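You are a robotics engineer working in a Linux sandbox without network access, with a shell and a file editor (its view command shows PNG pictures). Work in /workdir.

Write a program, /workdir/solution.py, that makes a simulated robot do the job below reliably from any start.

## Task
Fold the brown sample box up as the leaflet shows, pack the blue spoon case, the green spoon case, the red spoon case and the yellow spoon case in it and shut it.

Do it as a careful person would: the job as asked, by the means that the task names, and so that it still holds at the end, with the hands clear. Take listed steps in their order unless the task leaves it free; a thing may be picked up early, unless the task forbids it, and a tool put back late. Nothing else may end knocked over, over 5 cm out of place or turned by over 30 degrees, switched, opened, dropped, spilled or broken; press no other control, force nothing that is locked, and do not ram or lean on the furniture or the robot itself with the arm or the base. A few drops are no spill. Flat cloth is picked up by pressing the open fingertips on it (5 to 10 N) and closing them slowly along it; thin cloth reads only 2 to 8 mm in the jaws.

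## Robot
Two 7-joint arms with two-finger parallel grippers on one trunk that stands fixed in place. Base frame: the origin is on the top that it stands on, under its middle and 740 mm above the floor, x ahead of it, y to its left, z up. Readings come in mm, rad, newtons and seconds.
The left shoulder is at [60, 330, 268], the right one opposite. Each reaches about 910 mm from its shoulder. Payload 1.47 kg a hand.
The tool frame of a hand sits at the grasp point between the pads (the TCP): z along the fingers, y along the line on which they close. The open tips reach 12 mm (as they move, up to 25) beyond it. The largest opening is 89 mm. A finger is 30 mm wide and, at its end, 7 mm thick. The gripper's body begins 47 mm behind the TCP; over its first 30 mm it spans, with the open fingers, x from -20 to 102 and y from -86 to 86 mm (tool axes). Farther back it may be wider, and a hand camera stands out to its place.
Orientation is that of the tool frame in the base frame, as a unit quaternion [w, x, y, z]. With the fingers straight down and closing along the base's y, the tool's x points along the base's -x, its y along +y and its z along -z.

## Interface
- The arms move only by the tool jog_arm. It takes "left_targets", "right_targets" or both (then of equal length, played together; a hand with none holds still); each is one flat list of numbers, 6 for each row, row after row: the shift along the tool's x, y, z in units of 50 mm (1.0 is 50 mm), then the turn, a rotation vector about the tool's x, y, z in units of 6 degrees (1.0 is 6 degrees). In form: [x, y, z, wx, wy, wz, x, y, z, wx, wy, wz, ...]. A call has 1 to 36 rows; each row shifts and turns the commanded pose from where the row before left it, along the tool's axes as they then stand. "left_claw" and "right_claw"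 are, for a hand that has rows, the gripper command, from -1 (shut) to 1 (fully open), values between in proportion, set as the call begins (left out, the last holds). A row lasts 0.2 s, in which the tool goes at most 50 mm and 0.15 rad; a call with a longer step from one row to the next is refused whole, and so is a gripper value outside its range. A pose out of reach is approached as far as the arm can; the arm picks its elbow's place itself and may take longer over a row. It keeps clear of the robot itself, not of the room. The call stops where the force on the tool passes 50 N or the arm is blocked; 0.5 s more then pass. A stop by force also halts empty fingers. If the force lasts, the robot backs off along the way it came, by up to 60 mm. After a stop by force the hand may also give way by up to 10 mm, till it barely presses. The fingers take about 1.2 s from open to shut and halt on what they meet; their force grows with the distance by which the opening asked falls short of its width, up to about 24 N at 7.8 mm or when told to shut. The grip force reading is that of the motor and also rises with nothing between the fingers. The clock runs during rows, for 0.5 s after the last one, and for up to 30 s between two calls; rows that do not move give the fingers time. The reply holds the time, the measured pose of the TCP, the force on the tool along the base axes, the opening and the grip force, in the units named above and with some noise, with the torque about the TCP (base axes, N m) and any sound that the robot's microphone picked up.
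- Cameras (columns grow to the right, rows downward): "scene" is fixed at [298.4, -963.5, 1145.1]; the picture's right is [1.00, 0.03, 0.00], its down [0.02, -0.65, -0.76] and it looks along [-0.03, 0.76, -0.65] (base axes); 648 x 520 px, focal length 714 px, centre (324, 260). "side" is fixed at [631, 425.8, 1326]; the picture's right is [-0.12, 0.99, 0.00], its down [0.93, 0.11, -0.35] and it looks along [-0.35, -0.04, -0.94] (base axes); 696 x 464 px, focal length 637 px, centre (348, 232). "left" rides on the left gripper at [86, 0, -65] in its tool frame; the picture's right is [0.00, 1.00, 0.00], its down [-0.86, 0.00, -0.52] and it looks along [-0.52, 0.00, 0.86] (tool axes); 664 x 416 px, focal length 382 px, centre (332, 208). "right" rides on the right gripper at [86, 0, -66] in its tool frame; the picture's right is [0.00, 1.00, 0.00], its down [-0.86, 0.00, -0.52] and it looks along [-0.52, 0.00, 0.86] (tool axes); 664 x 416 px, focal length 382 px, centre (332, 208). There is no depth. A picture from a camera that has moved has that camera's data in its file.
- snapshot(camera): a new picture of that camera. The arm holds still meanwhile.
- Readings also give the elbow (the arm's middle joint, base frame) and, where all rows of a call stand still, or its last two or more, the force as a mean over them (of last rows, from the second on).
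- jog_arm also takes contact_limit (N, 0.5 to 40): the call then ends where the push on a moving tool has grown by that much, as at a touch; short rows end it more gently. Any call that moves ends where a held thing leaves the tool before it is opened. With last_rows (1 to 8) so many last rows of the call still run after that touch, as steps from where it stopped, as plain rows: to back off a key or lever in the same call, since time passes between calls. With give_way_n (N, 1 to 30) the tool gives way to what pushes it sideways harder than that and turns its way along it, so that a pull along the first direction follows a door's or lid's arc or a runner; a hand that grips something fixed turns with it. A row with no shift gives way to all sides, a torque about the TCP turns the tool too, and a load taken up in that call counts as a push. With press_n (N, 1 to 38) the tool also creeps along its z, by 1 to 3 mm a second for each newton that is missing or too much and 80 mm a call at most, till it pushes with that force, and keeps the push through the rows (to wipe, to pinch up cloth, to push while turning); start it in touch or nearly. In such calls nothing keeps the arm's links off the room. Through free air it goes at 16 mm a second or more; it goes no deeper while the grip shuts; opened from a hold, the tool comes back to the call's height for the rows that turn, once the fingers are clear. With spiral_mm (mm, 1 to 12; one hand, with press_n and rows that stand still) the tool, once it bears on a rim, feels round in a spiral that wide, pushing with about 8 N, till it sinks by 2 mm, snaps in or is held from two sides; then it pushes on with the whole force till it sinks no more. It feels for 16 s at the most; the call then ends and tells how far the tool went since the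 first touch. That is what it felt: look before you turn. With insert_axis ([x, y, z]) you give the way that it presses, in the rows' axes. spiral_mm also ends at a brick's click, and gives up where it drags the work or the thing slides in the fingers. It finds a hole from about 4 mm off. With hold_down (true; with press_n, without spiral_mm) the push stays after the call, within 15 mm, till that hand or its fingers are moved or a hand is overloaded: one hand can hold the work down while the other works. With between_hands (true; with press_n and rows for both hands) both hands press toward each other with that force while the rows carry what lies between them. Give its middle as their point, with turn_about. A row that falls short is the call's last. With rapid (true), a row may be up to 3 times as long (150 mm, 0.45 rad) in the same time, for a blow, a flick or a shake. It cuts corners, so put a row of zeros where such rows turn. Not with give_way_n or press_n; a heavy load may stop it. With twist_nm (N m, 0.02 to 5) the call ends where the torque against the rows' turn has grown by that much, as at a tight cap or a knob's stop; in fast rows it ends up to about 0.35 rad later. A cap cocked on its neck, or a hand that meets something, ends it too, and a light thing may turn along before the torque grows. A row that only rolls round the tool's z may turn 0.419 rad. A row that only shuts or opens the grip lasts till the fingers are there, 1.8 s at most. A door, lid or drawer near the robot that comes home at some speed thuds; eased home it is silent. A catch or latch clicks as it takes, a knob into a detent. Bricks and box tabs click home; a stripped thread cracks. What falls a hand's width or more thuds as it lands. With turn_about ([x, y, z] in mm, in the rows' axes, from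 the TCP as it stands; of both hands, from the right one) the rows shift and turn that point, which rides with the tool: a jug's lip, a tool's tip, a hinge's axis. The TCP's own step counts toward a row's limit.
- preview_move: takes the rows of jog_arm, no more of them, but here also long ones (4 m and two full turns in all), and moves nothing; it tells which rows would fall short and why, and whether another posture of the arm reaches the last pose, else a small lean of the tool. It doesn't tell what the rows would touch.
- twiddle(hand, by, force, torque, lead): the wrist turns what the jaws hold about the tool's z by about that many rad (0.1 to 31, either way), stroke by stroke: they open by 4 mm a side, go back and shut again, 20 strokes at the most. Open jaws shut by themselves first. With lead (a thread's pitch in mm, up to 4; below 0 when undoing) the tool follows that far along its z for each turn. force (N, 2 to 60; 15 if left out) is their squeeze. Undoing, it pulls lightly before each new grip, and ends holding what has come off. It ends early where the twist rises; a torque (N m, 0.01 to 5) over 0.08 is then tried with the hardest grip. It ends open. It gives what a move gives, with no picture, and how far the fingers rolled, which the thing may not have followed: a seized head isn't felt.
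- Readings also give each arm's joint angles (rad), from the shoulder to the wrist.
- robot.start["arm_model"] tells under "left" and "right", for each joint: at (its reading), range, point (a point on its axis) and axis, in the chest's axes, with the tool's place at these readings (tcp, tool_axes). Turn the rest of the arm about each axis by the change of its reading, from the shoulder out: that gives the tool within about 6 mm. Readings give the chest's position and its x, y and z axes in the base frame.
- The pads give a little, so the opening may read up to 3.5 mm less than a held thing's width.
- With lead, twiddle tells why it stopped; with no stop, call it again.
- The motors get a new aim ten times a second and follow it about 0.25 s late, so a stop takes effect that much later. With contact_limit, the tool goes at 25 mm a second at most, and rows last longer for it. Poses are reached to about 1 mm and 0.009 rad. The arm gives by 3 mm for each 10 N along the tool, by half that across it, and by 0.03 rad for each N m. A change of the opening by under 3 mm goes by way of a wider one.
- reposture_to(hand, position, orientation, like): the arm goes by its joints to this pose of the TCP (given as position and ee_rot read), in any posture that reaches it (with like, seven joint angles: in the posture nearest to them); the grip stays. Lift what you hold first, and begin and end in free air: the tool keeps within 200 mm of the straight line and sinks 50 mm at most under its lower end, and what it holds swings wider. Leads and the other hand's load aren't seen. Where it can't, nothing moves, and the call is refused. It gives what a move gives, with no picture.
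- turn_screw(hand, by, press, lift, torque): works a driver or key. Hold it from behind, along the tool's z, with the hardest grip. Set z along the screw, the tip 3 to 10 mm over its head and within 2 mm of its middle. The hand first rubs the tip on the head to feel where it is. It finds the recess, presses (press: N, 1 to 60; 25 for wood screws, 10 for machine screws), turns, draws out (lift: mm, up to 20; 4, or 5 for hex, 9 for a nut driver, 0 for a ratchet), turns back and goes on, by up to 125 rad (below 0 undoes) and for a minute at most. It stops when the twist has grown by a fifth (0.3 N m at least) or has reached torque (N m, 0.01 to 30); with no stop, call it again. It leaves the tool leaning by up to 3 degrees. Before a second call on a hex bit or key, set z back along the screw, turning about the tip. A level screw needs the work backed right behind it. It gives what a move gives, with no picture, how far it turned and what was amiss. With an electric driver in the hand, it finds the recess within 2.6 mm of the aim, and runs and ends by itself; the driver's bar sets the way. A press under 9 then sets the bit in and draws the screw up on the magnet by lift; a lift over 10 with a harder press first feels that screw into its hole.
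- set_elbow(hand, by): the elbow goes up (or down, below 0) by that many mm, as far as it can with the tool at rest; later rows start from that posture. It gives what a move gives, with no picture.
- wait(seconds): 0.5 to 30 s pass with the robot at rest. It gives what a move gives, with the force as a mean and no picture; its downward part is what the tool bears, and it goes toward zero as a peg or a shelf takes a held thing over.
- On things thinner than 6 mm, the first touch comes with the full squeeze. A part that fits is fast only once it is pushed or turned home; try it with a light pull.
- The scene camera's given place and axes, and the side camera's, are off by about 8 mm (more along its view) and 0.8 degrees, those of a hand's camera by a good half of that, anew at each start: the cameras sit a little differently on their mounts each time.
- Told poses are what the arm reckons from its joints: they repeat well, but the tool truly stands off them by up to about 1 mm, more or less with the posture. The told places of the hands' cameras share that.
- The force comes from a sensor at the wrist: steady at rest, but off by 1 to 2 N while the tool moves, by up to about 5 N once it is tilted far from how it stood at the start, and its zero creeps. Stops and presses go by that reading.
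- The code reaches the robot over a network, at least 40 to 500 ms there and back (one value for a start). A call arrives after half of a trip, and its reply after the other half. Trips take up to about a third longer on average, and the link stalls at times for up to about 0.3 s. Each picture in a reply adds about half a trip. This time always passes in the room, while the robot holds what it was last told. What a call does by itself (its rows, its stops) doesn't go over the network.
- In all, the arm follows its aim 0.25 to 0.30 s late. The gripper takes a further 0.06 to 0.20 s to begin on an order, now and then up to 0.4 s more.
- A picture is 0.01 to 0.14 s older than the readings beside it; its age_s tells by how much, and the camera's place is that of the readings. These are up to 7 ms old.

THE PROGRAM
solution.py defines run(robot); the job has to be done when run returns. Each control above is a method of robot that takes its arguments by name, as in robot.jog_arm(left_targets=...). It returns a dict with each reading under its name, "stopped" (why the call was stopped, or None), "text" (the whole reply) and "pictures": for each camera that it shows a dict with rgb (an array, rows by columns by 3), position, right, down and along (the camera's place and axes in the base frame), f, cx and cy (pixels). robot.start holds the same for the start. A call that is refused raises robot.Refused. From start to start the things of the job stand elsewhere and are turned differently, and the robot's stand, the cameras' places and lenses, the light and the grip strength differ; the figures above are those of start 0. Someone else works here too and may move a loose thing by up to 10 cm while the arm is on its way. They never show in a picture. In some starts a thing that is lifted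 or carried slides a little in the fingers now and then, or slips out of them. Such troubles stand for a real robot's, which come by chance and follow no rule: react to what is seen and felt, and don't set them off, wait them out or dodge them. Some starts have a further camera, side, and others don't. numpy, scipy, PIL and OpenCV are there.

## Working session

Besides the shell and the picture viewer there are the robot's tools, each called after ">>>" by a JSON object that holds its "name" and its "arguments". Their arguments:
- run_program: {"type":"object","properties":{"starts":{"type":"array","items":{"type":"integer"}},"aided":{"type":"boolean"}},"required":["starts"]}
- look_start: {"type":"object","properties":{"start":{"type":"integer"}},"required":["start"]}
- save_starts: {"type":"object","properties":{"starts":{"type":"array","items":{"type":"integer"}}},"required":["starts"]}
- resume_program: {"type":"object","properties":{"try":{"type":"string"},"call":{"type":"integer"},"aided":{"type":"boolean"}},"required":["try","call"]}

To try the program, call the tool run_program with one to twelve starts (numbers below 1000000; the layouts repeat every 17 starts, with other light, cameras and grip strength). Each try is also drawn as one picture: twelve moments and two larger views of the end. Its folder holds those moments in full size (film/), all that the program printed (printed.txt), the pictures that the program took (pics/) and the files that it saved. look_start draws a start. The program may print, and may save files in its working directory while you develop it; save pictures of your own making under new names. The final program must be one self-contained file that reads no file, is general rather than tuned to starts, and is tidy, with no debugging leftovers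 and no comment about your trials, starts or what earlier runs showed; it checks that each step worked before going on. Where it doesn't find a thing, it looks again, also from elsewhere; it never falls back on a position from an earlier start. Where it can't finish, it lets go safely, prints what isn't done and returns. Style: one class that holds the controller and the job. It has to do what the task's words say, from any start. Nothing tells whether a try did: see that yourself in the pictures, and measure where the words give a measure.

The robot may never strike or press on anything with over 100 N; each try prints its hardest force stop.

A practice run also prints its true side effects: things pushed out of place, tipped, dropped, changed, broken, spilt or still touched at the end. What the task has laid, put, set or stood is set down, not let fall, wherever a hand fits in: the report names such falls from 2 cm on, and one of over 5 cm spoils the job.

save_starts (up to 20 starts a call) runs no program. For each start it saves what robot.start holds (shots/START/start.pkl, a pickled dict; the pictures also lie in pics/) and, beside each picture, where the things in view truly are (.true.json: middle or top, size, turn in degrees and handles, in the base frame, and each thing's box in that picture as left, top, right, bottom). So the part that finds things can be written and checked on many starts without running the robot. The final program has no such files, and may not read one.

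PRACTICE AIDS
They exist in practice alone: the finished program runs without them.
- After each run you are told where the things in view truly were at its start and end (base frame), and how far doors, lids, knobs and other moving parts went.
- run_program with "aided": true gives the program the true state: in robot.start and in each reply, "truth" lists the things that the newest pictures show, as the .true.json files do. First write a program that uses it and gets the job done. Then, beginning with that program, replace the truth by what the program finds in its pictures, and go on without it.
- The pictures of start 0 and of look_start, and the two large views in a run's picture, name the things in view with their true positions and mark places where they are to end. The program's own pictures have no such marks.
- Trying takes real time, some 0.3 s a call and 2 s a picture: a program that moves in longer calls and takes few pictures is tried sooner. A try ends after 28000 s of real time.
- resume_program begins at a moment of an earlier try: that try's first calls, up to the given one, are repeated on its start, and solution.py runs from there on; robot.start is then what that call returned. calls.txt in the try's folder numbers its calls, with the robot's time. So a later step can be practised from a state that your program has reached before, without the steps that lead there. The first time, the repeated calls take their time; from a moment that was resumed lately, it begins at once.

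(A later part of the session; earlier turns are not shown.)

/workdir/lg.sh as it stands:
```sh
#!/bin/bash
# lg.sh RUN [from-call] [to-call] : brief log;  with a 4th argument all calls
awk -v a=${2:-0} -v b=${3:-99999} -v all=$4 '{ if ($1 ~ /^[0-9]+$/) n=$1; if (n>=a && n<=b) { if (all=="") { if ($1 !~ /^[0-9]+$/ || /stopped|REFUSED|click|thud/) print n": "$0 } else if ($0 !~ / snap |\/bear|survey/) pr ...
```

>>> {"name": "resume_program", "arguments": {"try": "047_start0", "call": 345, "aided": true}}

```text
start 0: the program ran to its end; ended at 1500 s after 635 calls; force stops 0; side effects: none; picture: runs/055_start0/film.png
truly, at the start (base frame, mm): brown sample box middle [269.0, 130.0, 2.0], turned 102.0 degrees; blue spoon case middle [264.0, 371.0, 14.0], turned 82.0 degrees; brown sample box inside top [267.0, 130.0, 3.0], turned 102.0 degrees; green spoon case middle [282.0, 467.0, 14.0], turned 77.0 degrees; red spoon case middle [191.0, 384.0, 14.0], turned 75.0 degrees; yellow spoon case middle [209.0, 481.0, 14.0], turned 81.0 degrees; brown sample box left front ear middle [384.0, 38.0, 2.0], turned to -0.0 degrees (shut 90.0, open 0.0); brown sample box front wall middle [357.0, 150.0, 2.0], turned to -0.0 degrees (shut 90.0, open 0.0); brown sample box wall top middle [383.0, 156.0, 2.0], turned to -0.0 degrees (shut 90.0, open 0.0); brown sample box inner wall middle [409.0, 161.0, 2.0], turned to -0.0 degrees (shut 90.0, open 0.0); brown sample box left side middle [293.0, 18.0, 2.0], turned to 0.0 degrees (shut 90.0, open 0.0); blue t-shirt middle [19.0, 701.0, 22.0], its own corners (two of the hem, then the upper outer ends) [[-140.0, 810.0, 40.0], [129.0, 801.0, 34.0], [176.0, 678.0, 20.0], [-119.0, 655.0, 36.0]],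 the middle of its top edge [54.0, 576.0, 44.0], 23% lying open; laundry basket middle [15.0, 700.0, 25.0], turned 90.0 degrees; brown sample box left back ear middle [206.0, -1.0, 2.0], turned to 0.0 degrees (shut 90.0, open 0.0); brown sample box right front ear middle [334.0, 263.0, 2.0], turned to -0.0 degrees (shut 90.0, open 0.0); brown sample box back wall middle [180.0, 111.0, 2.0], turned to -0.0 degrees (shut 90.0, open 0.0)
truly, at the end (base frame, mm): brown sample box middle [295.0, 53.0, 2.0], turned -171.0 degrees; blue spoon case middle [260.0, 13.0, 13.0], turned 8.0 degrees; brown sample box inside top [295.0, 51.0, 3.0], turned -171.0 degrees; green spoon case middle [344.0, 27.0, 13.0], turned 9.0 degrees; red spoon case middle [242.0, 68.0, 13.0], turned 9.0 degrees; yellow spoon case middle [335.0, 79.0, 13.0], turned 15.0 degrees; brown sample box wall top middle [285.0, 115.0, 49.0], turned to 87.1 degrees (shut 90.0, open 0.0); brown sample box lid flap middle [332.0, -177.0, 47.0], turned to 83.7 degrees (shut 90.0, open 0.0); brown sample box inner wall middle [285.0, 111.0, 26.0], turned to 92.0 degrees (shut 90.0, open 0.0); brown sample box front wall middle [284.0, 119.0, 25.0], turned to 89.4 degrees (shut 90.0, open 0.0); brown sample box right front ear middle [223.0, 105.0, 26.0], turned to 89.6 degrees (shut 90.0, open 0.0); brown sample box lid middle [322.0, -119.0, 16.0], turned to 9.0 degrees (shut 90.0, open 0.0); brown sample box left side middle [386.0, 67.0, 25.0], turned to 89.1 degrees (shut 90.0, open 0.0); brown sample box right side middle [204.0, 38.0, 25.0], turned to 89.1 degrees (shut 90.0, open 0.0); brown sample box left lid wing middle [410.0, -105.0, 33.0], turned to 84.7 degrees (shut 90.0, open 0.0); brown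 sample box right lid wing middle [235.0, -133.0, 33.0], turned to 84.2 degrees (shut 90.0, open 0.0)
truly, parts that move: brown sample box left front ear turns from 90 (shut) to 0 (open) degrees: -0 at the start, -0 to 98.4 on the way, 89.6 at the end; brown sample box front wall turns from 90 (shut) to 0 (open) degrees: -0 at the start, -0 to 90.6 on the way, 89.4 at the end; brown sample box wall top turns from 90 (shut) to 0 (open) degrees: -0 at the start, -0 to 97.7 on the way, 87.1 at the end; brown sample box inner wall turns from 90 (shut) to 0 (open) degrees: -0 at the start, -6.2 to 108.2 on the way, 92 at the end; brown sample box left side turns from 90 (shut) to 0 (open) degrees: 0 at the start, 0 to 90 on the way, 89.1 at the end; brown sample box left back ear turns from 90 (shut) to 0 (open) degrees: 0 at the start, 0 to 79.2 on the way, 78.8 at the end; brown sample box right front ear turns from 90 (shut) to 0 (open) degrees: -0 at the start, -0 to 101.6 on the way, 89.6 at the end; brown sample box back wall turns from 90 (shut) to 0 (open) degrees: -0 at the start, -0.4 to 3.3 on the way, 3.3 at the end
Trying the left wing again: the right hand finds nothing to press on.
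Trying the left wing again: the left wing stands at only 4 degrees.
Trying the left wing again: the right hand finds nothing to press on.
Trying the right wing again: the right wing stands at only 6 degrees.
Trying the right wing again: the right wing stands at only 14 degrees.
Trying the back wall again: the back wall stands at only 4 degrees.
Trying the back wall again: the right hand has not got the card.
Trying the back wall again: the back wall stands at only 4 degrees.
Trying the back wall again: stopped in row 15 (right hand): the force on the tool changed by as much as was asked; the commanded pose now lies on the row's line, as far along as the tool got.
Trying the back wall again: the right hand has not got the card.
Trying the back wall again: the back wall stands at only 3 degrees.
Trying the back wall again: the back wall stands at only 5 degrees.
Not done: back wall, lid (the right hand has not got the card).
```

```bash
cd /workdir && ./lg.sh 055_start0 | grep -v FIT | cut -c1-150 | tail -70
```

```text
667: TRU ERR [0.6 -1.7 0.1] tilt 0 LBE=78 LS=89 IW=90 WT=89 LFE=90 FW=89 RFE=90 RBE=78 RS=89 LW=85 RW=84
667: == STEP flap call 667 try 0 t 966 real 864
672: TRU ERR [-0.4 -2.5 -0.] tilt 0 LBE=78 LS=89 IW=90 WT=89 LFE=90 FW=89 RFE=90 RBE=78 RS=89 LW=85 RW=84
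685: TRU ERR [-1.7 -4.1 -0.3] tilt 0 LBE=78 LS=89 IW=90 WT=89 LFE=90 FW=89 RFE=90 RBE=78 RS=89 LW=85 RW=84
703: TRU ERR [-0.2 -2.2 -0.3] tilt 0 LBE=78 LS=89 IW=90 WT=89 LFE=90 FW=89 RFE=90 RBE=78 RS=89 LW=85 RW=84 FL=83
703: == STEP blue call 703 try 0 t 1025 real 969
706: CASE blue [264.6 371.8 81.] 0.77 true ([264.0, 371.0, 14.0], 82.0, 0)
712: TRU ERR [0.6 -2.7 -0.1] tilt 0 LBE=78 LS=89 IW=90 WT=89 LFE=90 FW=89 RFE=90 RBE=78 RS=89 LW=85 RW=84 FL=83
717: CASE blue [285. 78.2 177.] 0.50 true ([283.0, 78.0, 13.0], -1.0, 0)
717: == STEP green call 717 try 0 t 1050 real 1011
720: CASE green [282.6 467.8 78.] 0.72 true ([282.0, 467.0, 14.0], 77.0, 0)
726: TRU ERR [0.9 -2. -0.1] tilt 0 LBE=78 LS=89 IW=90 WT=89 LFE=90 FW=89 RFE=90 RBE=78 RS=89 LW=85 RW=84 FL=83
731: CASE green None 0.37 true ([368.0, 76.0, 13.0], -1.0, 0)
731: == STEP red call 731 try 0 t 1074 real 1049
734: CASE red [194.4 393.9 75.] 0.64 true ([191.0, 384.0, 14.0], 75.0, 0)
740: TRU ERR [0.8 -2.7 -0.2] tilt 0 LBE=78 LS=89 IW=90 WT=89 LFE=90 FW=89 RFE=90 RBE=78 RS=89 LW=85 RW=84 FL=83
745: CASE red [277.8 135.2 0.] 0.48 true ([275.0, 135.0, 13.0], -1.0, 0)
745: == STEP yellow call 745 try 0 t 1098 real 1091
748: CASE yellow [209.7 481.8 81.] 0.78 true ([209.0, 481.0, 14.0], 81.0, 0)
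754: TRU ERR [0.8 -1.9 -0.] tilt 0 LBE=78 LS=89 IW=90 WT=89 LFE=90 FW=89 RFE=90 RBE=78 RS=89 LW=85 RW=84 FL=83
756: 756 1120s jog pack/set_down L [22.9 -42.2 32.9] F[-0.1 0.5 -0.3] g37.0 stopped in row 19 (left hand): the force on the tool changed by as much as
759: CASE yellow [371.2 136.4 0.] 0.44 true ([368.0, 136.0, 13.0], -1.0, 0)
759: == STEP back wall call 759 try 0 t 1123 real 1130
764: TRU ERR [1.1 -1.8 0.7] tilt 0 LBE=78 LS=89 IW=90 WT=89 LFE=90 FW=89 RFE=90 RBE=78 RS=89 LW=85 RW=84 FL=83
769: TRU ERR [0. -2. 0.4] tilt 0 LBE=78 LS=89 IW=92 WT=89 LFE=90 FW=90 RFE=90 RBE=78 RS=89 LW=85 RW=84 FL=83
788: TRU ERR [1.1 -2.4 0.5] tilt 0 LBE=78 LS=89 IW=91 WT=88 LFE=90 FW=89 RFE=90 RBE=78 RS=89 LW=85 RW=84 LID=25 FL=65
788: !! TROUBLE back wall the back wall stands at only 4 degrees
790: TRU ERR [0.9 -2.3 0.5] tilt 0 LBE=78 LS=89 IW=91 WT=88 LFE=90 FW=89 RFE=90 RBE=78 RS=89 LW=85 RW=84 LID=25 FL=65
790: == STEP back wall call 790 try 1 t 1178 real 1253
795: TRU ERR [0.5 -2.1 0.7] tilt 0 LBE=78 LS=89 IW=91 WT=88 LFE=90 FW=89 RFE=90 RBE=78 RS=89 LW=85 RW=84 LID=25 FL=65
800: TRU ERR [-0.1 -2.1 0.1] tilt 0 LBE=78 LS=89 IW=92 WT=89 LFE=90 FW=90 RFE=90 RBE=78 RS=89 LW=85 RW=84 LID=25 FL=65
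804: !! TROUBLE back wall the right hand has not got the card
811: TRU ERR [0.7 -2.1 0.5] tilt 0 LBE=78 LS=89 IW=91 WT=88 LFE=90 FW=89 RFE=90 RBE=78 RS=89 LW=85 RW=84 LID=9 FL=84
811: == STEP back wall call 811 try 2 t 1207 real 1294
816: TRU ERR [0.8 -1.2 0.2] tilt 0 LBE=78 LS=89 IW=91 WT=88 LFE=90 FW=89 RFE=90 RBE=78 RS=89 LW=85 RW=84 LID=9 FL=84
821: TRU ERR [-0.4 -2.1 0.] tilt 0 LBE=78 LS=89 IW=92 WT=88 LFE=90 FW=90 RFE=90 RBE=78 RS=89 LW=85 RW=84 LID=9 FL=84
840: TRU ERR [0.8 -0.2 -0.1] tilt 0 LBE=78 LS=89 IW=91 WT=88 LFE=90 FW=89 RFE=90 RBE=78 RS=89 LW=85 RW=84 LID=25 FL=65
840: !! TROUBLE back wall the back wall stands at only 4 degrees
842: TRU ERR [0.7 -1.6 -0.2] tilt 0 LBE=78 LS=89 IW=91 WT=88 LFE=90 FW=89 RFE=90 RBE=78 RS=89 LW=85 RW=84 LID=25 FL=65
842: == STEP back wall call 842 try 3 t 1265 real 1392
847: TRU ERR [0.6 -2.6 0.3] tilt 0 LBE=78 LS=89 IW=91 WT=88 LFE=90 FW=89 RFE=90 RBE=78 RS=89 LW=85 RW=84 LID=25 FL=65
852: TRU ERR [-0.9 -2.9 -0.3] tilt 0 LBE=78 LS=89 IW=92 WT=88 LFE=90 FW=90 RFE=90 RBE=78 RS=89 LW=85 RW=84 LID=26 FL=65
855: 855 1290s jog raise_back/pinch/descend R [-237.9 -0.1 60.6] F[-0.6 -0.4 0.7] g23.8 stopped in row 15 (right hand): the force on the tool changed 
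855: !! TROUBLE back wall stopped in row 15 (right hand): the force on the tool changed by as much as was asked; the commanded pose now lies on the ro
863: TRU ERR [1. -1.7 0.1] tilt 0 LBE=78 LS=89 IW=91 WT=88 LFE=90 FW=89 RFE=90 RBE=78 RS=89 LW=85 RW=84 LID=18 FL=84
863: == STEP back wall call 863 try 4 t 1297 real 1433
863: MOVE right [63.5 0. 41.3] [0. -1. 0.] [325.7 129. 89.1] -> [300.7 29. 99.1] 5 True 3s
867: TRU ERR [-0.4 -1.1 -0.] tilt 0 LBE=79 LS=89 IW=91 WT=88 LFE=90 BW=3 FW=89 RFE=90 RBE=78 RS=89 LW=85 RW=84 LID=18 FL=84
878: TRU ERR [0.2 -2. -0.1] tilt 0 LBE=79 LS=89 IW=92 WT=88 LFE=90 BW=3 FW=89 RFE=90 RBE=78 RS=89 LW=85 RW=84 LID=18 FL=84
883: TRU ERR [1. -2.1 0.3] tilt 0 LBE=79 LS=89 IW=92 WT=88 LFE=90 BW=3 FW=89 RFE=90 RBE=78 RS=89 LW=85 RW=84 LID=18 FL=84
888: TRU ERR [-0.4 -2.4 0.1] tilt 0 LBE=79 LS=89 IW=93 WT=88 LFE=90 BW=3 FW=90 RFE=90 RBE=78 RS=89 LW=85 RW=84 LID=18 FL=84
892: !! TROUBLE back wall the right hand has not got the card
899: TRU ERR [0.3 -2.2 0.2] tilt 0 LBE=79 LS=89 IW=92 WT=87 LFE=90 BW=3 FW=89 RFE=90 RBE=78 RS=89 LW=85 RW=84 LID=9 FL=84
899: == STEP back wall call 899 try 5 t 1353 real 1510
904: TRU ERR [0.3 -2. 0.5] tilt 0 LBE=79 LS=89 IW=92 WT=87 LFE=90 BW=3 FW=89 RFE=90 RBE=78 RS=89 LW=85 RW=84 LID=9 FL=84
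909: TRU ERR [-0.4 -1.7 0.3] tilt 0 LBE=79 LS=89 IW=93 WT=88 LFE=90 BW=3 FW=90 RFE=90 RBE=78 RS=89 LW=85 RW=84 LID=9 FL=84
928: TRU ERR [0.5 -2.5 0.2] tilt 0 LBE=79 LS=89 IW=92 WT=87 LFE=90 BW=3 FW=89 RFE=90 RBE=78 RS=89 LW=85 RW=84 LID=23 FL=65
928: !! TROUBLE back wall the back wall stands at only 3 degrees
930: TRU ERR [0.6 -2.5 0.2] tilt 0 LBE=79 LS=89 IW=92 WT=87 LFE=90 BW=3 FW=89 RFE=90 RBE=78 RS=89 LW=85 RW=84 LID=23 FL=65
930: == STEP back wall call 930 try 6 t 1407 real 1606
935: TRU ERR [0.2 -0.8 0.1] tilt 0 LBE=79 LS=89 IW=92 WT=87 LFE=90 BW=3 FW=89 RFE=90 RBE=78 RS=89 LW=85 RW=84 LID=23 FL=65
940: TRU ERR [0. -1.5 -0.3] tilt 0 LBE=79 LS=89 IW=93 WT=88 LFE=90 BW=3 FW=90 RFE=90 RBE=78 RS=89 LW=85 RW=84 LID=23 FL=65
959: TRU ERR [0. -0.9 -0.2] tilt 0 LBE=79 LS=89 IW=92 WT=87 LFE=90 BW=3 FW=89 RFE=90 RBE=78 RS=89 LW=85 RW=84 LID=26 FL=65
959: !! TROUBLE back wall the back wall stands at only 5 degrees
961: TRU ERR [0.1 -1.4 -0.3] tilt 0 LBE=79 LS=89 IW=92 WT=87 LFE=90 BW=3 FW=89 RFE=90 RBE=78 RS=89 LW=85 RW=84 LID=26 FL=65
961: == STEP back wall call 961 try 7 t 1466 real 1711
966: TRU ERR [0. -2.1 0.1] tilt 0 LBE=79 LS=89 IW=92 WT=87 LFE=90 BW=3 FW=89 RFE=90 RBE=78 RS=89 LW=85 RW=84 LID=26 FL=65
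971: TRU ERR [-0.6 -2. -0.3] tilt 0 LBE=79 LS=89 IW=93 WT=87 LFE=90 BW=3 FW=90 RFE=90 RBE=78 RS=89 LW=85 RW=84 LID=26 FL=65
975: !! TROUBLE back wall the right hand has not got the card
980: END t 1500 real 1757
```

```bash
cd /workdir && ./lg.sh 055_start0 400 667 | grep -E 'STEP|TROUBLE|MOVE|heard|NOWAY' | cut -c1-150; ./lg.sh 055_start0 769 788 1 | cut -c1-140; grep -n 'raise_back' dev/e*.py | head -3
```

```text
406: 406 584s jog roll_front/press/bear l F[-2.8 0.3 22.7] R [63.3 30.4 75.1] F[0.4 -1. 2.5] g0.0 heard: click, click
419: == STEP left wing call 419 try 0 t 599 real 181
438: !! TROUBLE left wing the right hand finds nothing to press on
442: == STEP left wing call 442 try 1 t 629 real 231
480: !! TROUBLE left wing the left wing stands at only 4 degrees
482: == STEP left wing call 482 try 2 t 685 real 350
501: !! TROUBLE left wing the right hand finds nothing to press on
505: == STEP left wing call 505 try 3 t 716 real 406
542: == STEP right wing call 542 try 0 t 774 real 513
542: MOVE right [63.5 0. 41.3] [0. 1. 0.] [310.3 -69.9 -90.6] -> [310.3 105.1 89.4] 19 True 3s
600: !! TROUBLE right wing the right wing stands at only 6 degrees
602: == STEP right wing call 602 try 1 t 869 real 685
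640: !! TROUBLE right wing the right wing stands at only 14 degrees
642: == STEP right wing call 642 try 2 t 924 real 793
667: == STEP flap call 667 try 0 t 966 real 864
 FIT 0.99 [326. 114. 89.4] LS=90 LFE=90 LBE=82 RS=90 RFE=90 RBE=81 FW=90 WT=90 IW=90 LW=85 RW=86 FL=82
 TRU ERR [0. -2. 0.4] tilt 0 LBE=78 LS=89 IW=92 WT=89 LFE=90 FW=90 RFE=90 RBE=78 RS=89 LW=85 RW=84 FL=83
770 1139s jog raise_back/pinch/grip R [-241.6 1.6 124.6] F[0.2 0. -0.3] g24.1 
771 1140s jog raise_back/pinch/descend R [-238.3 -0.2 124.4] F[0.2 0.5 -0.4] g24.1 
772 1144s jog raise_back/pinch/descend R [-237.4 0.1 40.3] F[0. -0.4 0.8] g24.1 
773 1146s jog raise_back/pinch/grip R [-237.6 0.2 40.2] F[-1.4 -0.4 0.7] g2.6 
774 1152s jog raise_back R [-216.1 -0.5 98.1] F[1.4 -0.5 -0.6] g2.6 
775 1154s jog raise_back/grip R [-216.6 -0.2 97.8] F[-0.1 -0.6 0.5] g30.0 
776 1155s jog raise_back R [-203.9 0.3 152.7] F[0.2 -0.7 0.8] g30.0 
777 1157s jog raise_back R [-271.9 0.1 136.] F[0.2 -0.1 0.6] g0.0 
778 1158s jog raise_back/descend 
779 1162s jog raise_back/descend R [-273. -0.7 31.3] F[-0.2 -0. 0.2] g0.0 
780 1170s jog raise_back R [-71.4 0.4 161.1] F[-0. 0.4 -0.5] g0.0 
781 1171s jog raise_back R [-64.8 0.4 161.1] F[-0.1 -0. 0.] g0.0 
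782 1173s jog raise_back R [-207.8 -0.3 102.3] F[0.2 0. 0.2] g0.0 
783 1174s jog raise_back R [-247.1 0.8 102.1] F[0.8 -0.3 -0.1] g0.0 
784 1175s jog settle/let_go/grip L [63.6 0.6 42.3] F[0.3 0.1 0.4] g23.8 
785 1176s jog raise_back/settle/let_go L [64. 0.6 51.7] F[0.2 0.1 0.] g23.8 R [-252.1 0.2 111.] F[-0.1 0.3 0.1] g0.0 
786 1178s jog settle/let_go/rise L [64.1 0.4 125.9] F[0.2 0. 0.4] g23.8 R [-252.8 0.1 125.8] F[0.1 0. -0.3] g0.0 
 FIT 0.76 [326.4 116. 89.5] LS=90 LFE=90 LBE=90 RS=90 RFE=90 RBE=90 FW=90 WT=90 IW=90 LW=90 RW=82 FL=90 BW=4 LID=21
 TRU ERR [1.1 -2.4 0.5] tilt 0 LBE=78 LS=89 IW=91 WT=88 LFE=90 FW=89 RFE=90 RBE=78 RS=89 LW=85 RW=84 LID=25 FL=65
!! TROUBLE back wall the back wall stands at only 4 degrees
```

```bash
cd /workdir && ls -lt dev/e*.py | head -8; cat dev/e20.py | head -60; for r in 035 036 037 038; do echo == $r; head -c 1500 runs/${r}_start10/printed.txt; done
```

```text
-rw-r--r-- 1 agent agent  173 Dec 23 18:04 dev/ed.py
-rw-r--r-- 1 agent agent 1769 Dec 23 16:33 dev/e23.py
-rw-r--r-- 1 agent agent 2629 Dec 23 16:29 dev/e22.py
-rw-r--r-- 1 agent agent 2251 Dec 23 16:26 dev/e21.py
-rw-r--r-- 1 agent agent 2132 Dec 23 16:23 dev/e20.py
-rw-r--r-- 1 agent agent 1788 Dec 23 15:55 dev/e19.py
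-rw-r--r-- 1 agent agent 1333 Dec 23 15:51 dev/e18.py
-rw-r--r-- 1 agent agent 1682 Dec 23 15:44 dev/e17.py
def lidstate(b,cams,tag):
    T=truth(b,cams,tag); t=T.get('brown sample box lid')
    if not t: return None
    c=b.Rb.T@(np.array(t['centre'])-b.O); L=t['now']
    bw=np.degrees(np.arctan2(c[2]-1.5,-(c[0]+66.5))-np.arctan2(61*sd(L),47+61*cd(L)))
    e=np.array([-66.5-47*cd(bw)-122.5*cd(bw+L),1.5+47*sd(bw)+122.5*sd(bw+L)])
    print('     BW %.0f LID %.0f end'%(bw,L),e); return bw,L,e
def must(b,h):
    if b.last['stopped'] or np.linalg.norm(b.pose(h)[0]-b.cmd[h][0])>6: raise SystemError('short')
def carry(b,h,O1,y1,f):
    O0=b.O.copy(); y0=b.T['brown sample box']['yaw']%360; W=[]
    for t in np.linspace(0,1,8)[1:]:
        b.O=O0+(np.array(O1)-O0)*t; b.Rb=rot([0,0,1],y0+(y1-y0)*t-90); W.append(f())
    b.go(h,W); must(b,h)
def Q(b,t,lid=None,lam=20,r=95):
    lid=t if lid is None else lid
    C=np.array([-66.5-47*cd(t),0,1.5+47*sd(t)]); d=np.array([-cd(t+lid),0,sd(t+lid)]); o=np.array([-sd(t+lid),0,-cd(t+lid)])
    z=np.array([sd(lam),0,-cd(lam)]); n=np.array([cd(lam),0,sd(lam)])
    w=np.clip((t+lid-70)/30,0,1)
    return b.tip((1-w)*(C+122.5*d+z*27-n*12)+w*(C+r*d+1.5*o-6.5*n*(1 if t+lid<150 else 1)),z,[0,-1,0])
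def run(robot):
    b=B(robot); h='right'
    lidstate(b,('scene','left'),'start')
    b.go(h,[(np.array([370,-290,170.]),b.Rb@frame(D,[0,-1,0]))],say=False)
    carry(b,'left',[272,-15,0],197,lambda:b.tip((63.5,0,15),D,[0,-1,0]))
    b.claw('left',cl(24),2); b.rel('left',[20,0,70],say=False) if False else b.rel('left',[0,0,60],say=False)
    lidstate(b,('scene','left'),'moved')
    Z=[-sd(22),0,-cd(22)]
    transit(b,'left',*b.tip((100,0,70),Z,[1,0,0],L=15),claw=cl(80),high=110); must(b,'left')
    b.go('left',[b.tip((95,0,28),Z,[1,0,0],L=15),b.tip((83,0,28),Z,[1,0,0],L=15)],step=10); must(b,'left')
    b.go(h,[Q(b,15),Q(b,23)]); must(b,h)
    for A in ((27,31,35,40),(45,50,55),(60,64,68)):
        b.go(h,[Q(b,a) for a in A],step=10); must(b,h); lidstate(b,(h,'left'),'push')
    for A in ((70,76),(72,82),(73,87),(75,89),(77,90),(80,90),(84,90)):
        b.go(h,[Q(b,*A)],step=3); must(b,h); lidstate(b,(h,'left'),'shut')
        if b.F(h)[2]>8: break
    lidstate(b,('scene',),'end')
== 035
  T start [225.0, 96.0, 2.0] -169.0 tilt 0 WT=81 IW=100 FW=90 FL=80 LID=24 RS=89 LW=86 LS=89 RW=86 RBE=82
     BW 25 LID 24 end [-189.1  114.1]
l [63.5  0.1 38.7] err [ 0.   0.1 -0.6] F [ 0.9 -0.4  0.9] gap 9.2 H0 
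l [63.2  0.2 38.7] err [-0.3  0.2 -0.6] F [ 0.5 -0.4  1. ] gap 24.4 H0 
  T moved [272.0, -15.0, 2.0] -163.0 tilt 0 WT=81 IW=98 FW=90 FL=80 RS=89 LS=89 RBE=82 LBE=81 LID=24 BW=24
     BW 24 LID 24 end [-190.6  112.5]
l [105.6  -0.1  83.7] err [-0.  -0.1 -0.2] F [ 0.9  0.1 -0.2] gap 80.0 H0 
l [88.5  0.4 41.8] err [-0.1  0.4 -0.1] F [ 1.1  0.2 -0.5] gap 80.0 H0 
r [-205.3   -0.3  101.3] err [-0.  -0.3 -0. ] F [ 0.4 -0.1  0.2] gap 0.0 H-0 
r [-135.    -1.   145.3] err [-0.6 -1.  -0.4] F [-0.7  0.1  0.1] gap 0.0 H-0 
  T push [272.0, -15.0, 2.0] -163.0 tilt 0 WT=81 FW=90 IW=98 FL=80 LID=37 LW=86 RW=86 RS=89 LS=89 BW=45
     BW 45 LID 37 end [-117.3  156. ]
r [-76.7  -0.7 149.3] err [ 0.1 -0.7 -1.1] F [-0.9 -0.   0.5] gap 0.0 H-0 
  T push [272.0, -15.0, 2.0] -163.0 tilt 0 WT=81 FW=90 IW=98 FL=80 LID=48 LW=86 RW=86 BW=61 RS=89 LS=89
     BW 61 LID 48 end [-50.2 158.6]
r [-31.7  -1.1 132.2] err [-0.5 -1.1 -0.6] F [-0.7  0.5  2.2] gap 0.0 H-0 
  T push [272.0, -15.0, 2.0] -163.0 tilt 0 WT=81 FW=90 IW=98 LID=56 FL=80 LW=86 RW=86 BW=77 RS=89 LBE=88
     BW 78 LID 56 end [  7.7 136.3]
r [-19.9  -1.1 119.7] err [-0.8 -1.1 -0.9] F [-0.5 -0.2  2.1] gap 0.0 H-0 
  T shut [272.0, -15.0, 2.0] -163.0 tilt 0 WT=81 FW=90 IW=98 LID=55 FL=80 LW=86 RW=86 BW=87 LBE=89 RBE=89
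     BW 87 == 036
  T start [272.0, -13.0, 2.0] -163.0 tilt 0 WT=81 FW=89 LID=73 IW=98 FL=80 BW=91 LW=87 RW=87 LBE=90 RBE=90 LS=89
     BW 91 LID 73 end [51.5 83.3]
[-1.5 -8.1 13. ]
hold [13.] [-7.3  3.8 13. ]
l [94.3  0.  67.6] err [-1.6  0.   0.4] F [ 0.8  0.4 -0.7] gap 80.0 H10 
l [87.2  0.1 66.9] err [ 1.3  0.1 -0.3] F [6.1 0.8 2.1] gap 80.4 H10 
[-2.6  1.   9.7]
  T flap [273.0, -12.0, 2.0] -163.0 tilt 0 FL=78 LID=74 WT=81 FW=90 IW=98 BW=90 LW=87 RW=87 LBE=90 LS=89 RS=89
     BW 90 LID 74 end [51.3 82.6]
l [85.8  1.2 66.6] err [ 2.9  1.2 -0.6] F [9.5 3.  2.8] gap 81.2 H11 
[-4.4  1.4 10.8]
  T flap [273.0, -12.0, 2.0] -163.0 tilt 0 FL=78 WT=81 LID=74 FW=90 IW=98 BW=89 LW=87 RW=87 LBE=90 LS=89 RS=89
     BW 90 LID 74 end [51.2 82.1]
l [84.4  0.7 66.5] err [ 4.5  0.7 -0.7] F [13.1  0.1  5. ] gap 81.6 H12 
[-6.4  1.9 12.1]
  T flap [273.0, -12.0, 1.0] -163.0 tilt 0 FL=80 WT=81 LID=74 FW=91 IW=98 BW=89 LW=87 RW=87 LBE=90 LS=89 RS=89
     BW 89 LID 74 end [50.5 82.9]
l [82.5  0.5 66.2] err [ 5.7  0.5 -1. ] F [18.5  0.8  8.9] gap 82.0 H13 
[-9.2  1.7 13.3]
  T flap [273.0, -13.0, 1.0] -163.0 tilt 0 FL=80 WT=81 LID=74 FW=91 IW=98 BW=89 LW=87 RW=87 LBE=90 LS=89 RS=89
     BW 89 LID 74 end [50.3 83.4]
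l [81.6  0.1 66.1] err [ 7.7  0.1 -1.1] F [20.9  0.2  9.3] gap 82.4 H17 
Traceback (most recent call last):
r [-236.4   -0.6   69.8] err [-1.  -0.6 -0.4] F [0. 0. 0.] gap 84.0 H-1 
r [-166.8   -0.4  110.2] err [-0.9 -0.4 -0.4] F [-0.7 -0.2  0.4] gap 84.0 H-0 
  T push [271.0, -15.0, 2.0] -163.0 tilt 0 WT=81 FW=90 IW=98 LID=37 FL=80 LW=86 RW=86 BW=45 RS=89 LS=89
     BW 45 LID 37 end [-116.9  155.9]
r [-115.9   -0.9  109.2] err [-1.2 -0.9 -0.5] F [-1.1  0.1  1.4] gap 84.4 H-0 
  T push [271.0, -15.0, 2.0] -163.0 tilt 0 WT=81 FW=90 IW=98 LID=49 FL=80 BW=59 LW=86 RW=86 LBE=87 RBE=87
     BW 59 LID 49 end [-53.2 158.2]
r [-73.7  -0.7  94.4] err [-1.1 -0.7  0.1] F [-0.4 -0.2  1.7] gap 84.4 H-0 
  T push [271.0, -15.0, 2.0] -163.0 tilt 0 WT=81 FW=90 IW=98 LID=54 BW=78 LBE=88 RBE=88 FL=80 LW=86 RW=86
     BW 78 LID 54 end [  5.2 138.7]
r [-40.8  -0.7  69.2] err [-0.6 -0.7 -0.8] F [-1.3  0.6  1.3] gap 84.4 H-0 
  T ready [271.0, -15.0, 2.0] -163.0 tilt 0 WT=81 FW=90 LID=66 IW=98 FL=80 BW=90 LBE=90 RBE=90 LW=87 RW=87
     BW 91 LID 66 end [46.7 96.7]
l [97.9 -0.5 76.6] err [ 0.1 -0.5 -0.6] F [ 1.1  0.3 -0.3] gap 80.0 H2 
  T up [270.0, -11.0, 2.0] -163.0 tilt 0 LID=66 FL=80 WT=81 BW=90 FW=90 IW=98 LBE=90 RBE=90 LW=87 RW=87
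     BW 90 LID 66 end [45.9 98. ]
l [80.3  0.3 77.3] err [0.4 0.3 0.1] F [ 1.2  0.5 -0.5] gap 80.0 H2 
[-0.2  0.1  1.7]
  T flap [270.0, -11.0, 2.0] -163.0 tilt 0 FL=91 WT=81 LID=66 BW=90 FW=90 IW=98 LBE=90 RBE=90 LW=87 RW=87
   == 038
  T start [270.0, -11.0, 2.0] -163.0 tilt 0 BW=90 LID=90 WT=81 FW=90 IW=98 FL=90 LW=88 RW=88 LS=89 RS=89 LFE=90
     BW 91 LID 90 end [56.7 46.5]
r [-40.1  -0.2  39. ] err [ 0.1 -0.   0.6] F [0.1 0.5 2.8] gap 84.4 H-0 
  T down [270.0, -11.0, 2.0] -163.0 tilt 0 BW=90 LID=90 WT=81 FW=90 IW=98 FL=90 LW=88 RW=88 LS=89 RS=89 LFE=90
     BW 91 LID 90 end [56.6 46.3]
[]
r [-40.1  -0.2  37.8] err [ 0.1 -0.   0.4] F [-0.   0.5  2.9] gap 84.4 H-0 
  T down [270.0, -11.0, 2.0] -163.0 tilt 0 BW=90 LID=91 WT=81 FW=90 IW=98 FL=89 LW=88 RW=88 LS=89 RS=89 LFE=90
     BW 91 LID 91 end [56.6 44.4]
[]
r [-40.   -0.4  36.8] err [ 0.2 -0.3  0.4] F [0.2 0.6 2.7] gap 84.8 H-0 
  T down [270.0, -11.0, 2.0] -163.0 tilt 0 BW=90 LID=92 WT=81 FW=90 IW=98 FL=88 LW=88 RW=88 LS=89 RS=89 LFE=90
     BW 91 LID 92 end [56.6 42.5]
[]
r [-40.   -0.2  36. ] err [ 0.2 -0.1  0.6] F [-0.1  0.9  3.7] gap 84.4 H-0 
  T down [270.0, -11.0, 2.0] -163.0 tilt 0 BW=90 LID=93 WT=81 FW=90 IW=98 FL=88 LW=88 RW=88 LS=90 RS=90 LFE=90
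     BW 91 LID 93 end [56.6 40.5]
[]
r [-40.1  -0.2  35.5] err [ 0.1 -0.   1.1] F [-1.2  1.8  6.9] gap 85.2 H-0 
  T down [270.0, -11.0, 2.0] -163.0 tilt 0 BW=90 LID=93 WT=81 FW=90 IW=98 FL=88 LW=88 RW=88 LS=90 RS=90 LFE=90
     BW 91 LID 93 end [56.6 40.5]
[]
r [-40.3  -0.3  35.3] err [-0.1 -0.2  1.9] F [0.1 0.5 7.2] gap 85.2 H-0 
  T down [270.0, -11.0, 2.0] -163.0 tilt 0 BW=90 LID=93 WT=81 FW=90 IW=98 FL=88 LW=88 RW=88 LS=90 RS=90 LFE=90
     BW 91 LID 93 end [56.6 40.5]
[]
r [-40.4  -0.3  34.
```

```bash
cd /workdir && cat dev/e19.py; grep -E '^ *T |BW' runs/034_start10/printed.txt | cut -c1-130 | tail -22;  cat dev/e18.py | tail -14; grep -E '^ *T |BW' runs/033_start10/printed.txt | cut -c1-130 | tail
```

```text
def lidstate(b,cams,tag):
    T=truth(b,cams,tag); t=T.get('brown sample box lid')
    if not t: return None
    c=b.Rb.T@(np.array(t['centre'])-b.O); L=t['now']
    bw=np.degrees(np.arctan2(c[2]-1.5,-(c[0]+66.5))-np.arctan2(61*sd(L),47+61*cd(L)))
    e=np.array([-66.5-47*cd(bw)-122.5*cd(bw+L),1.5+47*sd(bw)+122.5*sd(bw+L)])
    print('     BW %.0f LID %.0f end'%(bw,L),e); return bw,L,e
def run(robot):
    b=B(robot); h='right'; b.holder='left'
    bw,L,e=lidstate(b,('scene','left'),'start')
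    a0=np.degrees(np.arctan2(e[1],-e[0]-66.5))
    def Q(a,lam,R=166,m=20):
        c=np.array([-66.5,0,1.5])+R*np.array([-cd(a),0,sd(a)]); z=np.array([sd(lam),0,-cd(lam)]); n=np.array([cd(lam),0,sd(lam)])
        return b.tip(c+z*m-n*12,z,[0,-1,0])
    b.go(h,[Q(a0+20,10,215),Q(a0,30,200,25),Q(a0-1,30,172,25)],claw=-1); lidstate(b,(h,'left'),'at')
    for A in ((20,25,30,35,40),(45,50,55,60),(65,70,75,80),(85,90,95)):
        b.go(h,[Q(a,30-max(0,a-50)/2,169-a/12,25) for a in A],step=10); lidstate(b,(h,'left'),'push')
    b.go(h,[Q(a,30-max(0,a-50)/2,172-a/12,25) for a in (80,65,50,40)]); lidstate(b,(h,'left','scene'),'back')
    b.holder=None; b.claw('left',cl(24),2); b.rel('left',[0,0,60],say=False)
    Z=[-sd(30),0,-cd(30)]
    b.go('left',[b.tip((90,0,70),Z,[0,-1,0]),b.tip((75.5,0,28),Z,[0,-1,0])],claw=-1,step=15)
    for A in ((45,50,55,60),(65,70,75,80),(85,90,95)):
        b.go(h,[Q(a,30-max(0,a-50)/2,169-a/12,25) for a in A],step=10); lidstate(b,(h,'left'),'push')
    Z=[sd(8),0,-cd(8)]
    for A in ((110,120),(130,140),(150,155),(160,165),(170,175),(178,180)):
        b.go(h,[b.tip((-66.5-90*cd(a)-5*sd(a),0,48.5+90*sd(a)-2*cd(a)),Z,[0,-1,0]) for a in A],step=6); lidstate(b,(h,'left','scene'),'shut')
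        if b.F(h)[2]>12: break
    print(b.last['text'][:200])
  T push [225.0, 97.0, 2.0] -169.0 tilt 0 WT=81 IW=100 FW=90 FL=80 LID=51 RW=86 LW=86 RS=89 LS=89 BW=61
     BW 61 LID 51 end [-44.8 156.5]
  T back [225.0, 96.0, 2.0] -169.0 tilt 0 WT=81 IW=100 FW=90 FL=80 LID=24 RS=89 LW=86 LS=89 RW=86 RBE=82
     BW 25 LID 24 end [-189.1  114.1]
  T push [219.0, 130.0, 2.0] -169.0 tilt 0 FL=80 WT=81 IW=98 FW=90 LID=29 RW=86 LW=86 RS=89 LS=89 RBE=82
     BW 28 LID 29 end [-175.   126.2]
  T push [220.0, 173.0, 2.0] -173.0 tilt 0 FL=82 WT=81 LID=50 IW=98 FW=90 RS=89 RBE=82 LW=86 RW=86 LS=89
     BW 28 LID 50 end [-134.4  143. ]
  T push [220.0, 173.0, 2.0] -173.0 tilt 0 FL=84 LID=73 WT=81 IW=98 FW=90 RW=86 RS=89 RBE=85 LW=86 BW=42
     BW 42 LID 73 end [-51.  144.2]
  T shut [222.0, 184.0, 2.0] -173.0 tilt 0 FL=107 LID=70 WT=81 IW=98 RW=86 FW=90 LW=85 BW=47 RBE=88 RS=89
     BW 48 LID 70 end [-40.5 144.4]
  T shut [225.0, 201.0, 2.0] -173.0 tilt 0 FL=113 LID=72 WT=81 LW=85 IW=98 LBE=85 FW=90 BW=45 LS=89 RW=86
     BW 45 LID 72 end [-44.7 144. ]
  T shut [228.0, 203.0, 2.0] -172.0 tilt 0 FL=112 LID=71 WT=81 LW=85 IW=98 FW=90 LBE=88 LS=89 BW=48 LFE=90
     BW 48 LID 71 end [-39.1 143.7]
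  T shut [230.0, 204.0, 2.0] -170.0 tilt 0 FL=112 LID=70 WT=81 LW=85 IW=98 FW=90 LBE=88 LS=89 BW=49 LFE=90
     BW 50 LID 70 end [-34.9 143.3]
  T shut [232.0, 206.0, 2.0] -169.0 tilt 0 FL=111 LID=69 WT=81 LW=85 IW=98 FW=90 LS=89 LBE=87 LFE=90 BW=50
     BW 51 LID 69 end [-34.  143.7]
  T shut [233.0, 208.0, 2.0] -168.0 tilt 0 FL=111 LID=69 WT=81 LW=84 IW=98 FW=90 LS=89 LBE=86 LFE=90 BW=51
     BW 52 LID 69 end [-32.9 143.8]
        return b.tip(np.array([-66.5,0,1.5])+169.5*r+d*n,-n,[0,-1,0])
    transit(b,h,*P(0,-3,50),claw=cl(24),high=110,say=False)
    b.go(h,[P(0,-3)],step=15); b.claw(h,-1,1)
    for A in ((5,10,15),(20,25,30),(35,40,45)):
        b.go(h,[P(a,a*.8-3) for a in A],step=10); truth(b,(h,'left'),'raise')
    b.go(h,[P(a,a*.8-3) for a in (40,30,22)],step=10); truth(b,(h,'left'),'lower')
    b.claw(h,cl(30),1); b.go(h,[P(22,15,70)]); truth(b,(h,'left','scene'),'free')
    a0=ang(b,'back wall'); print('a0',a0)
    def Q(a,lam,R=166,m=20):
        c=np.array([-66.5,0,1.5])+R*np.array([-cd(a),0,sd(a)]); z=np.array([sd(lam),0,-cd(lam)]); n=np.array([cd(lam),0,sd(lam)])
        return b.tip(c+z*m-n*12,z,[0,-1,0])
    b.go(h,[Q(a0+15,15,215),Q(a0-5,30,200),Q(a0-2,30,172)]); truth(b,(h,'left'),'at')
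    for A in ((25,30,35,40),(45,50,55,60),(65,70,75,80)):
        b.go(h,[Q(a,30-max(0,a-50)/2,168) for a in A],step=10); truth(b,(h,'left'),'push')
  T  [225.0, 96.0, 2.0] -169.0 tilt 0 RBE=81 RS=89 WT=80 IW=98 FW=90 LBE=80 LS=89 RW=86
  T raise [225.0, 96.0, 2.0] -169.0 tilt 0 WT=81 IW=100 FW=90 FL=83 LID=7 LW=86 RW=86 RS=89 LS=89 RBE=81
  T raise [225.0, 97.0, 3.0] -169.0 tilt 1 WT=81 IW=100 FW=90 FL=79 LID=12 LW=86 RS=89 LS=89 RW=86 RBE=81
  T raise [225.0, 96.0, 3.0] -169.0 tilt 1 WT=81 IW=100 FW=90 FL=72 LID=26 RS=89 LS=89 LW=86 RW=86 RBE=81
  T lower [225.0, 96.0, 2.0] -169.0 tilt 0 WT=81 IW=100 FW=90 FL=79 LID=13 LW=86 RS=89 LS=89 RW=86 RBE=81
  T free [225.0, 96.0, 2.0] -169.0 tilt 0 WT=81 IW=100 FW=90 FL=80 RS=89 LS=89 LID=8 RBE=81 LBE=81 LW=86
  T at [225.0, 96.0, 2.0] -169.0 tilt 0 WT=81 IW=100 FW=90 FL=80 LID=7 RS=89 LS=89 LW=86 RW=86 RBE=81
  T push [224.0, 99.0, 2.0] -169.0 tilt 0 WT=81 IW=100 FW=90 FL=95 RFE=90 LID=24 RS=89 LS=89 RW=86 LW=86
  T push [225.0, 97.0, 2.0] -169.0 tilt 0 WT=81 IW=100 FW=90 FL=90 RFE=90 LID=53 RS=89 LS=89 RW=86 LW=86
  T push [225.0, 97.0, 2.0] -169.0 tilt 0 WT=81 IW=100 FW=90 FL=88 LID=65 RS=89 LS=89 RW=86 LW=86 RBE=81
```

```bash
cd /workdir && awk '$1>=424 && $1<=438 || $1>=448 && $1<=478 || $1>=575 && $1<=598' runs/055_start0/log.txt | grep -v -E 'snap|FIT|TRU' | sed 's/  */ /g; s/\[ /[/g; s/ \]/]/g; s/ jog//; s/crease.//; s/g0.0//' | cut -c1-125
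```

```text
424 606s press/descend R [-184.7 59.4 125.] F[0.1 -0.5 -0.1]  
425 610s press/descend R [-185.1 58. 33.2] F[-0.1 0.3 0.6]  
426 612s press R [-185.3 58.5 27.3] F[-0.2 0.6 0.9]  
427 613s press/bear R [-185.4 58.4 26.9] F[1.2 -0.8 4.4]  
428 615s press/bear R [-185.4 58.6 26.8] F[2.4 -1.4 6.8]  
429 616s press/bear R [-185.6 58.8 26.6] F[2.1 -1.2 9.9]  
430 618s press/bear R [-185.7 58.8 26.6] F[3.2 -1.4 11.9]  
431 619s press/bear R [-185.7 58.9 26.4] F[5. -3.1 15.9]  
432 620s press/bear R [-185.7 58.9 26.3] F[6. -3.9 17.9]  
433 622s press/bear R [-185.8 59. 26.3] F[6.7 -4.5 20.2]  
434 623s press/bear R [-186.1 59.2 26.1] F[7.6 -4.8 22.1]  
435 624s press/bear R [-186.3 59.3 26.1] F[7.6 -4.6 22.3]  
436 625s press/bear R [-186.7 59.4 26.2] F[7.8 -5. 23.7]  
437 626s press/bear R [-186.7 59.4 26.2] F[7.7 -5.1 23.6]  
438 627s press/bear R [-186.7 59.5 26.2] F[8. -5.8 25.5]  
448 637s press/descend R [-184.3 57.3 31.8] F[-0.2 -0.5 0.6]  
449 639s press R [-185.2 57. 27.1] F[1.1 -1.4 4.1]  
450 640s press/bear R [-185.5 57.3 26.8] F[2. -2. 6.2]  
451 642s press/bear R [-185.6 57.5 26.7] F[1.4 -2.6 7.6]  
452 643s press/bear R [-185.7 57.6 26.6] F[3.2 -3.7 11.9]  
453 645s press/bear R [-185.7 57.7 26.6] F[3.8 -3.6 13.7]  
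454 646s press/bear R [-185.8 57.7 26.5] F[4.7 -3.5 15.7]  
455 647s press/bear R [-185.9 57.9 26.4] F[6.1 -4.8 19.8]  
456 648s press/bear R [-186. 57.9 26.4] F[6.2 -4.6 20.2]  
457 649s press/bear R [-186.3 58.2 26.] F[6.6 -5.4 21.5]  
458 650s press/bear R [-187.1 58.5 26.1] F[6.8 -5.3 23.]  
459 651s press/bear R [-187.1 58.6 26.1] F[6.8 -5.6 22.9]  
460 652s press/bear R [-187.1 58.6 26.1] F[6.7 -5.2 24.7]  
462 653s prise/descend L [-184.5 -138. 125.2] F[-0.3 -0.2 0.2]  r F[6.6 -5.4 24.7] 
463 658s prise/descend L [-184.4 -137.4 29.1] F[-0.3 -0. -0.1]  r F[6.4 -5.4 24.4] 
464 660s prise L [-184.1 -137.6 24.7] F[0. -0.4 0.3]  r F[6.4 -5. 24.4] 
465 660s prise L [-184.1 -137.5 24.7] F[-0.8 -0.6 2.7]  r F[6.6 -4.8 24.3] 
466 663s prise L [-184.2 -133. 24.5] F[0.5 -4.9 3.2]  r F[6. -5.2 24.] 
467 664s prise L [-184.8 -131.4 24.6] F[-0.4 -7. 5.]  r F[4.1 -3.3 22.8] 
468 666s prise L [-184.9 -130.8 24.5] F[-0.2 -10.1 5.5]  r F[3.6 -2.6 22.1] 
469 667s prise L [-185.3 -129.5 24.6] F[0.2 -11.1 6.4]  r F[2.8 -1.1 21.3] 
470 668s prise L [-185.7 -128.8 27.1] F[-0.1 -7.5 -1.2]  r F[2. -0.5 20.6] 
471 670s prise L [-186.4 -127. 32.8] F[-0.3 -8.6 -2.4]  r F[1.1 0.4 20.4] 
472 672s prise L [-186.3 -122.9 40.5] F[-1.2 -10.8 -0.1]  r F[0.8 2.4 19.4] 
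473 672s prise L [-184.5 -129.7 51.9] F[0.6 0. 0.]  r F[0.4 2.1 19.1] 
474 673s prise L [-184.8 -140.8 69.5] F[0.1 0.3 -0.7]  r F[0.6 2.2 19.3] 
475 681s L [-184.2 -62.5 33.3] F[-0.1 -0.1 -0.4]  r F[0.6 2.2 19.4] 
476 682s L [-184.2 -63. 94.1] F[0.2 0. -0.5]  r F[1. 2.1 19.6] 
477 683s settle/let_go L [-184. -62.8 103.4] F[0.1 0.1 -0.5]  R [-185.1 60.4 26.7] F[-2.1 0.6 5.9] g0.0 
478 685s settle/let_go/rise L [-184.1 -62.8 125.7] F[-0. 0.2 -0.4]  R [-183.1 58.7 123.] F[-0.3 -0.5 0.1] g0.0 
575 831s press/bear L [-186.5 -59.1 26.7] F[6.9 5. 21.1]  
576 832s press/bear L [-186.6 -59.3 26.7] F[7.6 5.6 23.4]  
577 833s press/bear L [-186.6 -59.3 26.7] F[7.5 5.4 23.6]  
578 834s press/bear L [-186.8 -59.3 26.4] F[7.9 6.1 25.3]  
580 835s prise/descend l F[8. 5.6 25.4] R [-184.6 137.4 124.6] F[-0.4 -0. 0.1]  
581 840s prise/descend l F[7.6 5.5 24.8] R [-184.8 137.3 29.] F[-0.1 -0.1 0.1]  
582 842s prise l F[7.6 5.3 25.2] R [-184.9 137.4 24.3] F[0.2 -0.3 0.4]  
583 842s prise l F[7.1 5. 25.] R [-184.9 137.4 24.2] F[-0.8 0.2 3.2]  
584 844s prise l F[6.2 4.1 24.2] R [-184.6 132.9 24.1] F[-0.2 5.8 4.4]  
585 846s prise l F[4.6 2. 22.6] R [-184.9 130.9 24.3] F[-0.1 8.8 5.]  
586 848s prise l F[3.3 0.7 21.7] R [-185.1 130. 24.1] F[0.1 10.5 5.8]  
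587 849s prise l F[3. -0.2 21.3] R [-185.3 129.3 24.4] F[0.5 11.8 5.7]  
588 850s prise l F[2.1 -1.6 20.6] R [-185.6 128.2 24.1] F[-1.2 11.9 7.]  
589 851s prise l F[2. -1.7 20.4] R [-185.6 128. 24.1] F[-1.3 14.4 7.5]  
590 853s prise l F[1.2 -2.5 19.7] R [-186.3 127.2 27.7] F[1.1 9.2 -0.7]  
591 854s prise l F[0.6 -4.4 18.7] R [-186.7 124.8 33.5] F[0.3 10.9 -1.]  
592 856s prise l F[0.4 -4.7 18.7] R [-186.9 121.6 40.8] F[-0.4 12.2 1.1]  
593 857s prise l F[0.2 -4.7 18.8] R [-185. 126.8 52.9] F[0.2 0.1 -0.2]  
594 858s prise l F[0.5 -4.8 18.8] R [-184.8 139.6 69.8] F[0.4 -0.1 -0.4]  
595 865s l F[0.2 -4.5 18.4] R [-184.5 61.4 33.7] F[0.4 -0.5 0.]  
596 867s l F[0.4 -4.5 18.6] R [-184.5 61.7 94.] F[0.3 -0.8 0.]  
597 868s settle/let_go L [-186.7 -62.2 27.5] F[-1. -2. 5.]  R [-185. 61.5 104.2] F[0.1 0. -0.2] g0.0 
598 869s settle/let_go/rise L [-184.7 -59. 123.6] F[0. -0.2 0.]  R [-184.3 61.9 125.1] F[0.2 -0.1 -0.2] g0.0 
```

```bash
cd /workdir && ls runs/055_start0/pics/*.png | wc -l; grep -c ' snap ' runs/055_start0/log.txt; ls runs/055_start0/pics/*.png | sed 's/.*\///' | tr '\n' ' ' | cut -c1-900
```

```text
112
112
1003_right.png 1022_left.png 1023_right.png 1024_left.png 1025_right.png 1029_left.png 1030_right.png 1035_right.png 392_left.png 393_right.png 404_right.png 447_right.png 465_left.png 466_right.png 469_left.png 470_right.png 489_left.png 490_right.png 493_left.png 494_right.png 509_left.png 528_left.png 529_right.png 530_left.png 531_right.png 534_left.png 535_right.png 554_left.png 555_right.png 558_left.png 559_right.png 574_left.png 593_left.png 594_right.png 597_right.png 612_right.png 616_left.png 617_right.png 632_right.png 653_left.png 654_right.png 655_left.png 656_right.png 659_left.png 660_right.png 673_right.png 694_left.png 695_right.png 696_left.png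 697_right.png 700_left.png 701_right.png 715_right.png 722_left.png 723_right.png 727_left.png 728_right.png 741_right.png 759_left.png 760_right.png 763_left.png 769_left.png 774_left.png 777_left.png 784_left.png 789_left.png 
```

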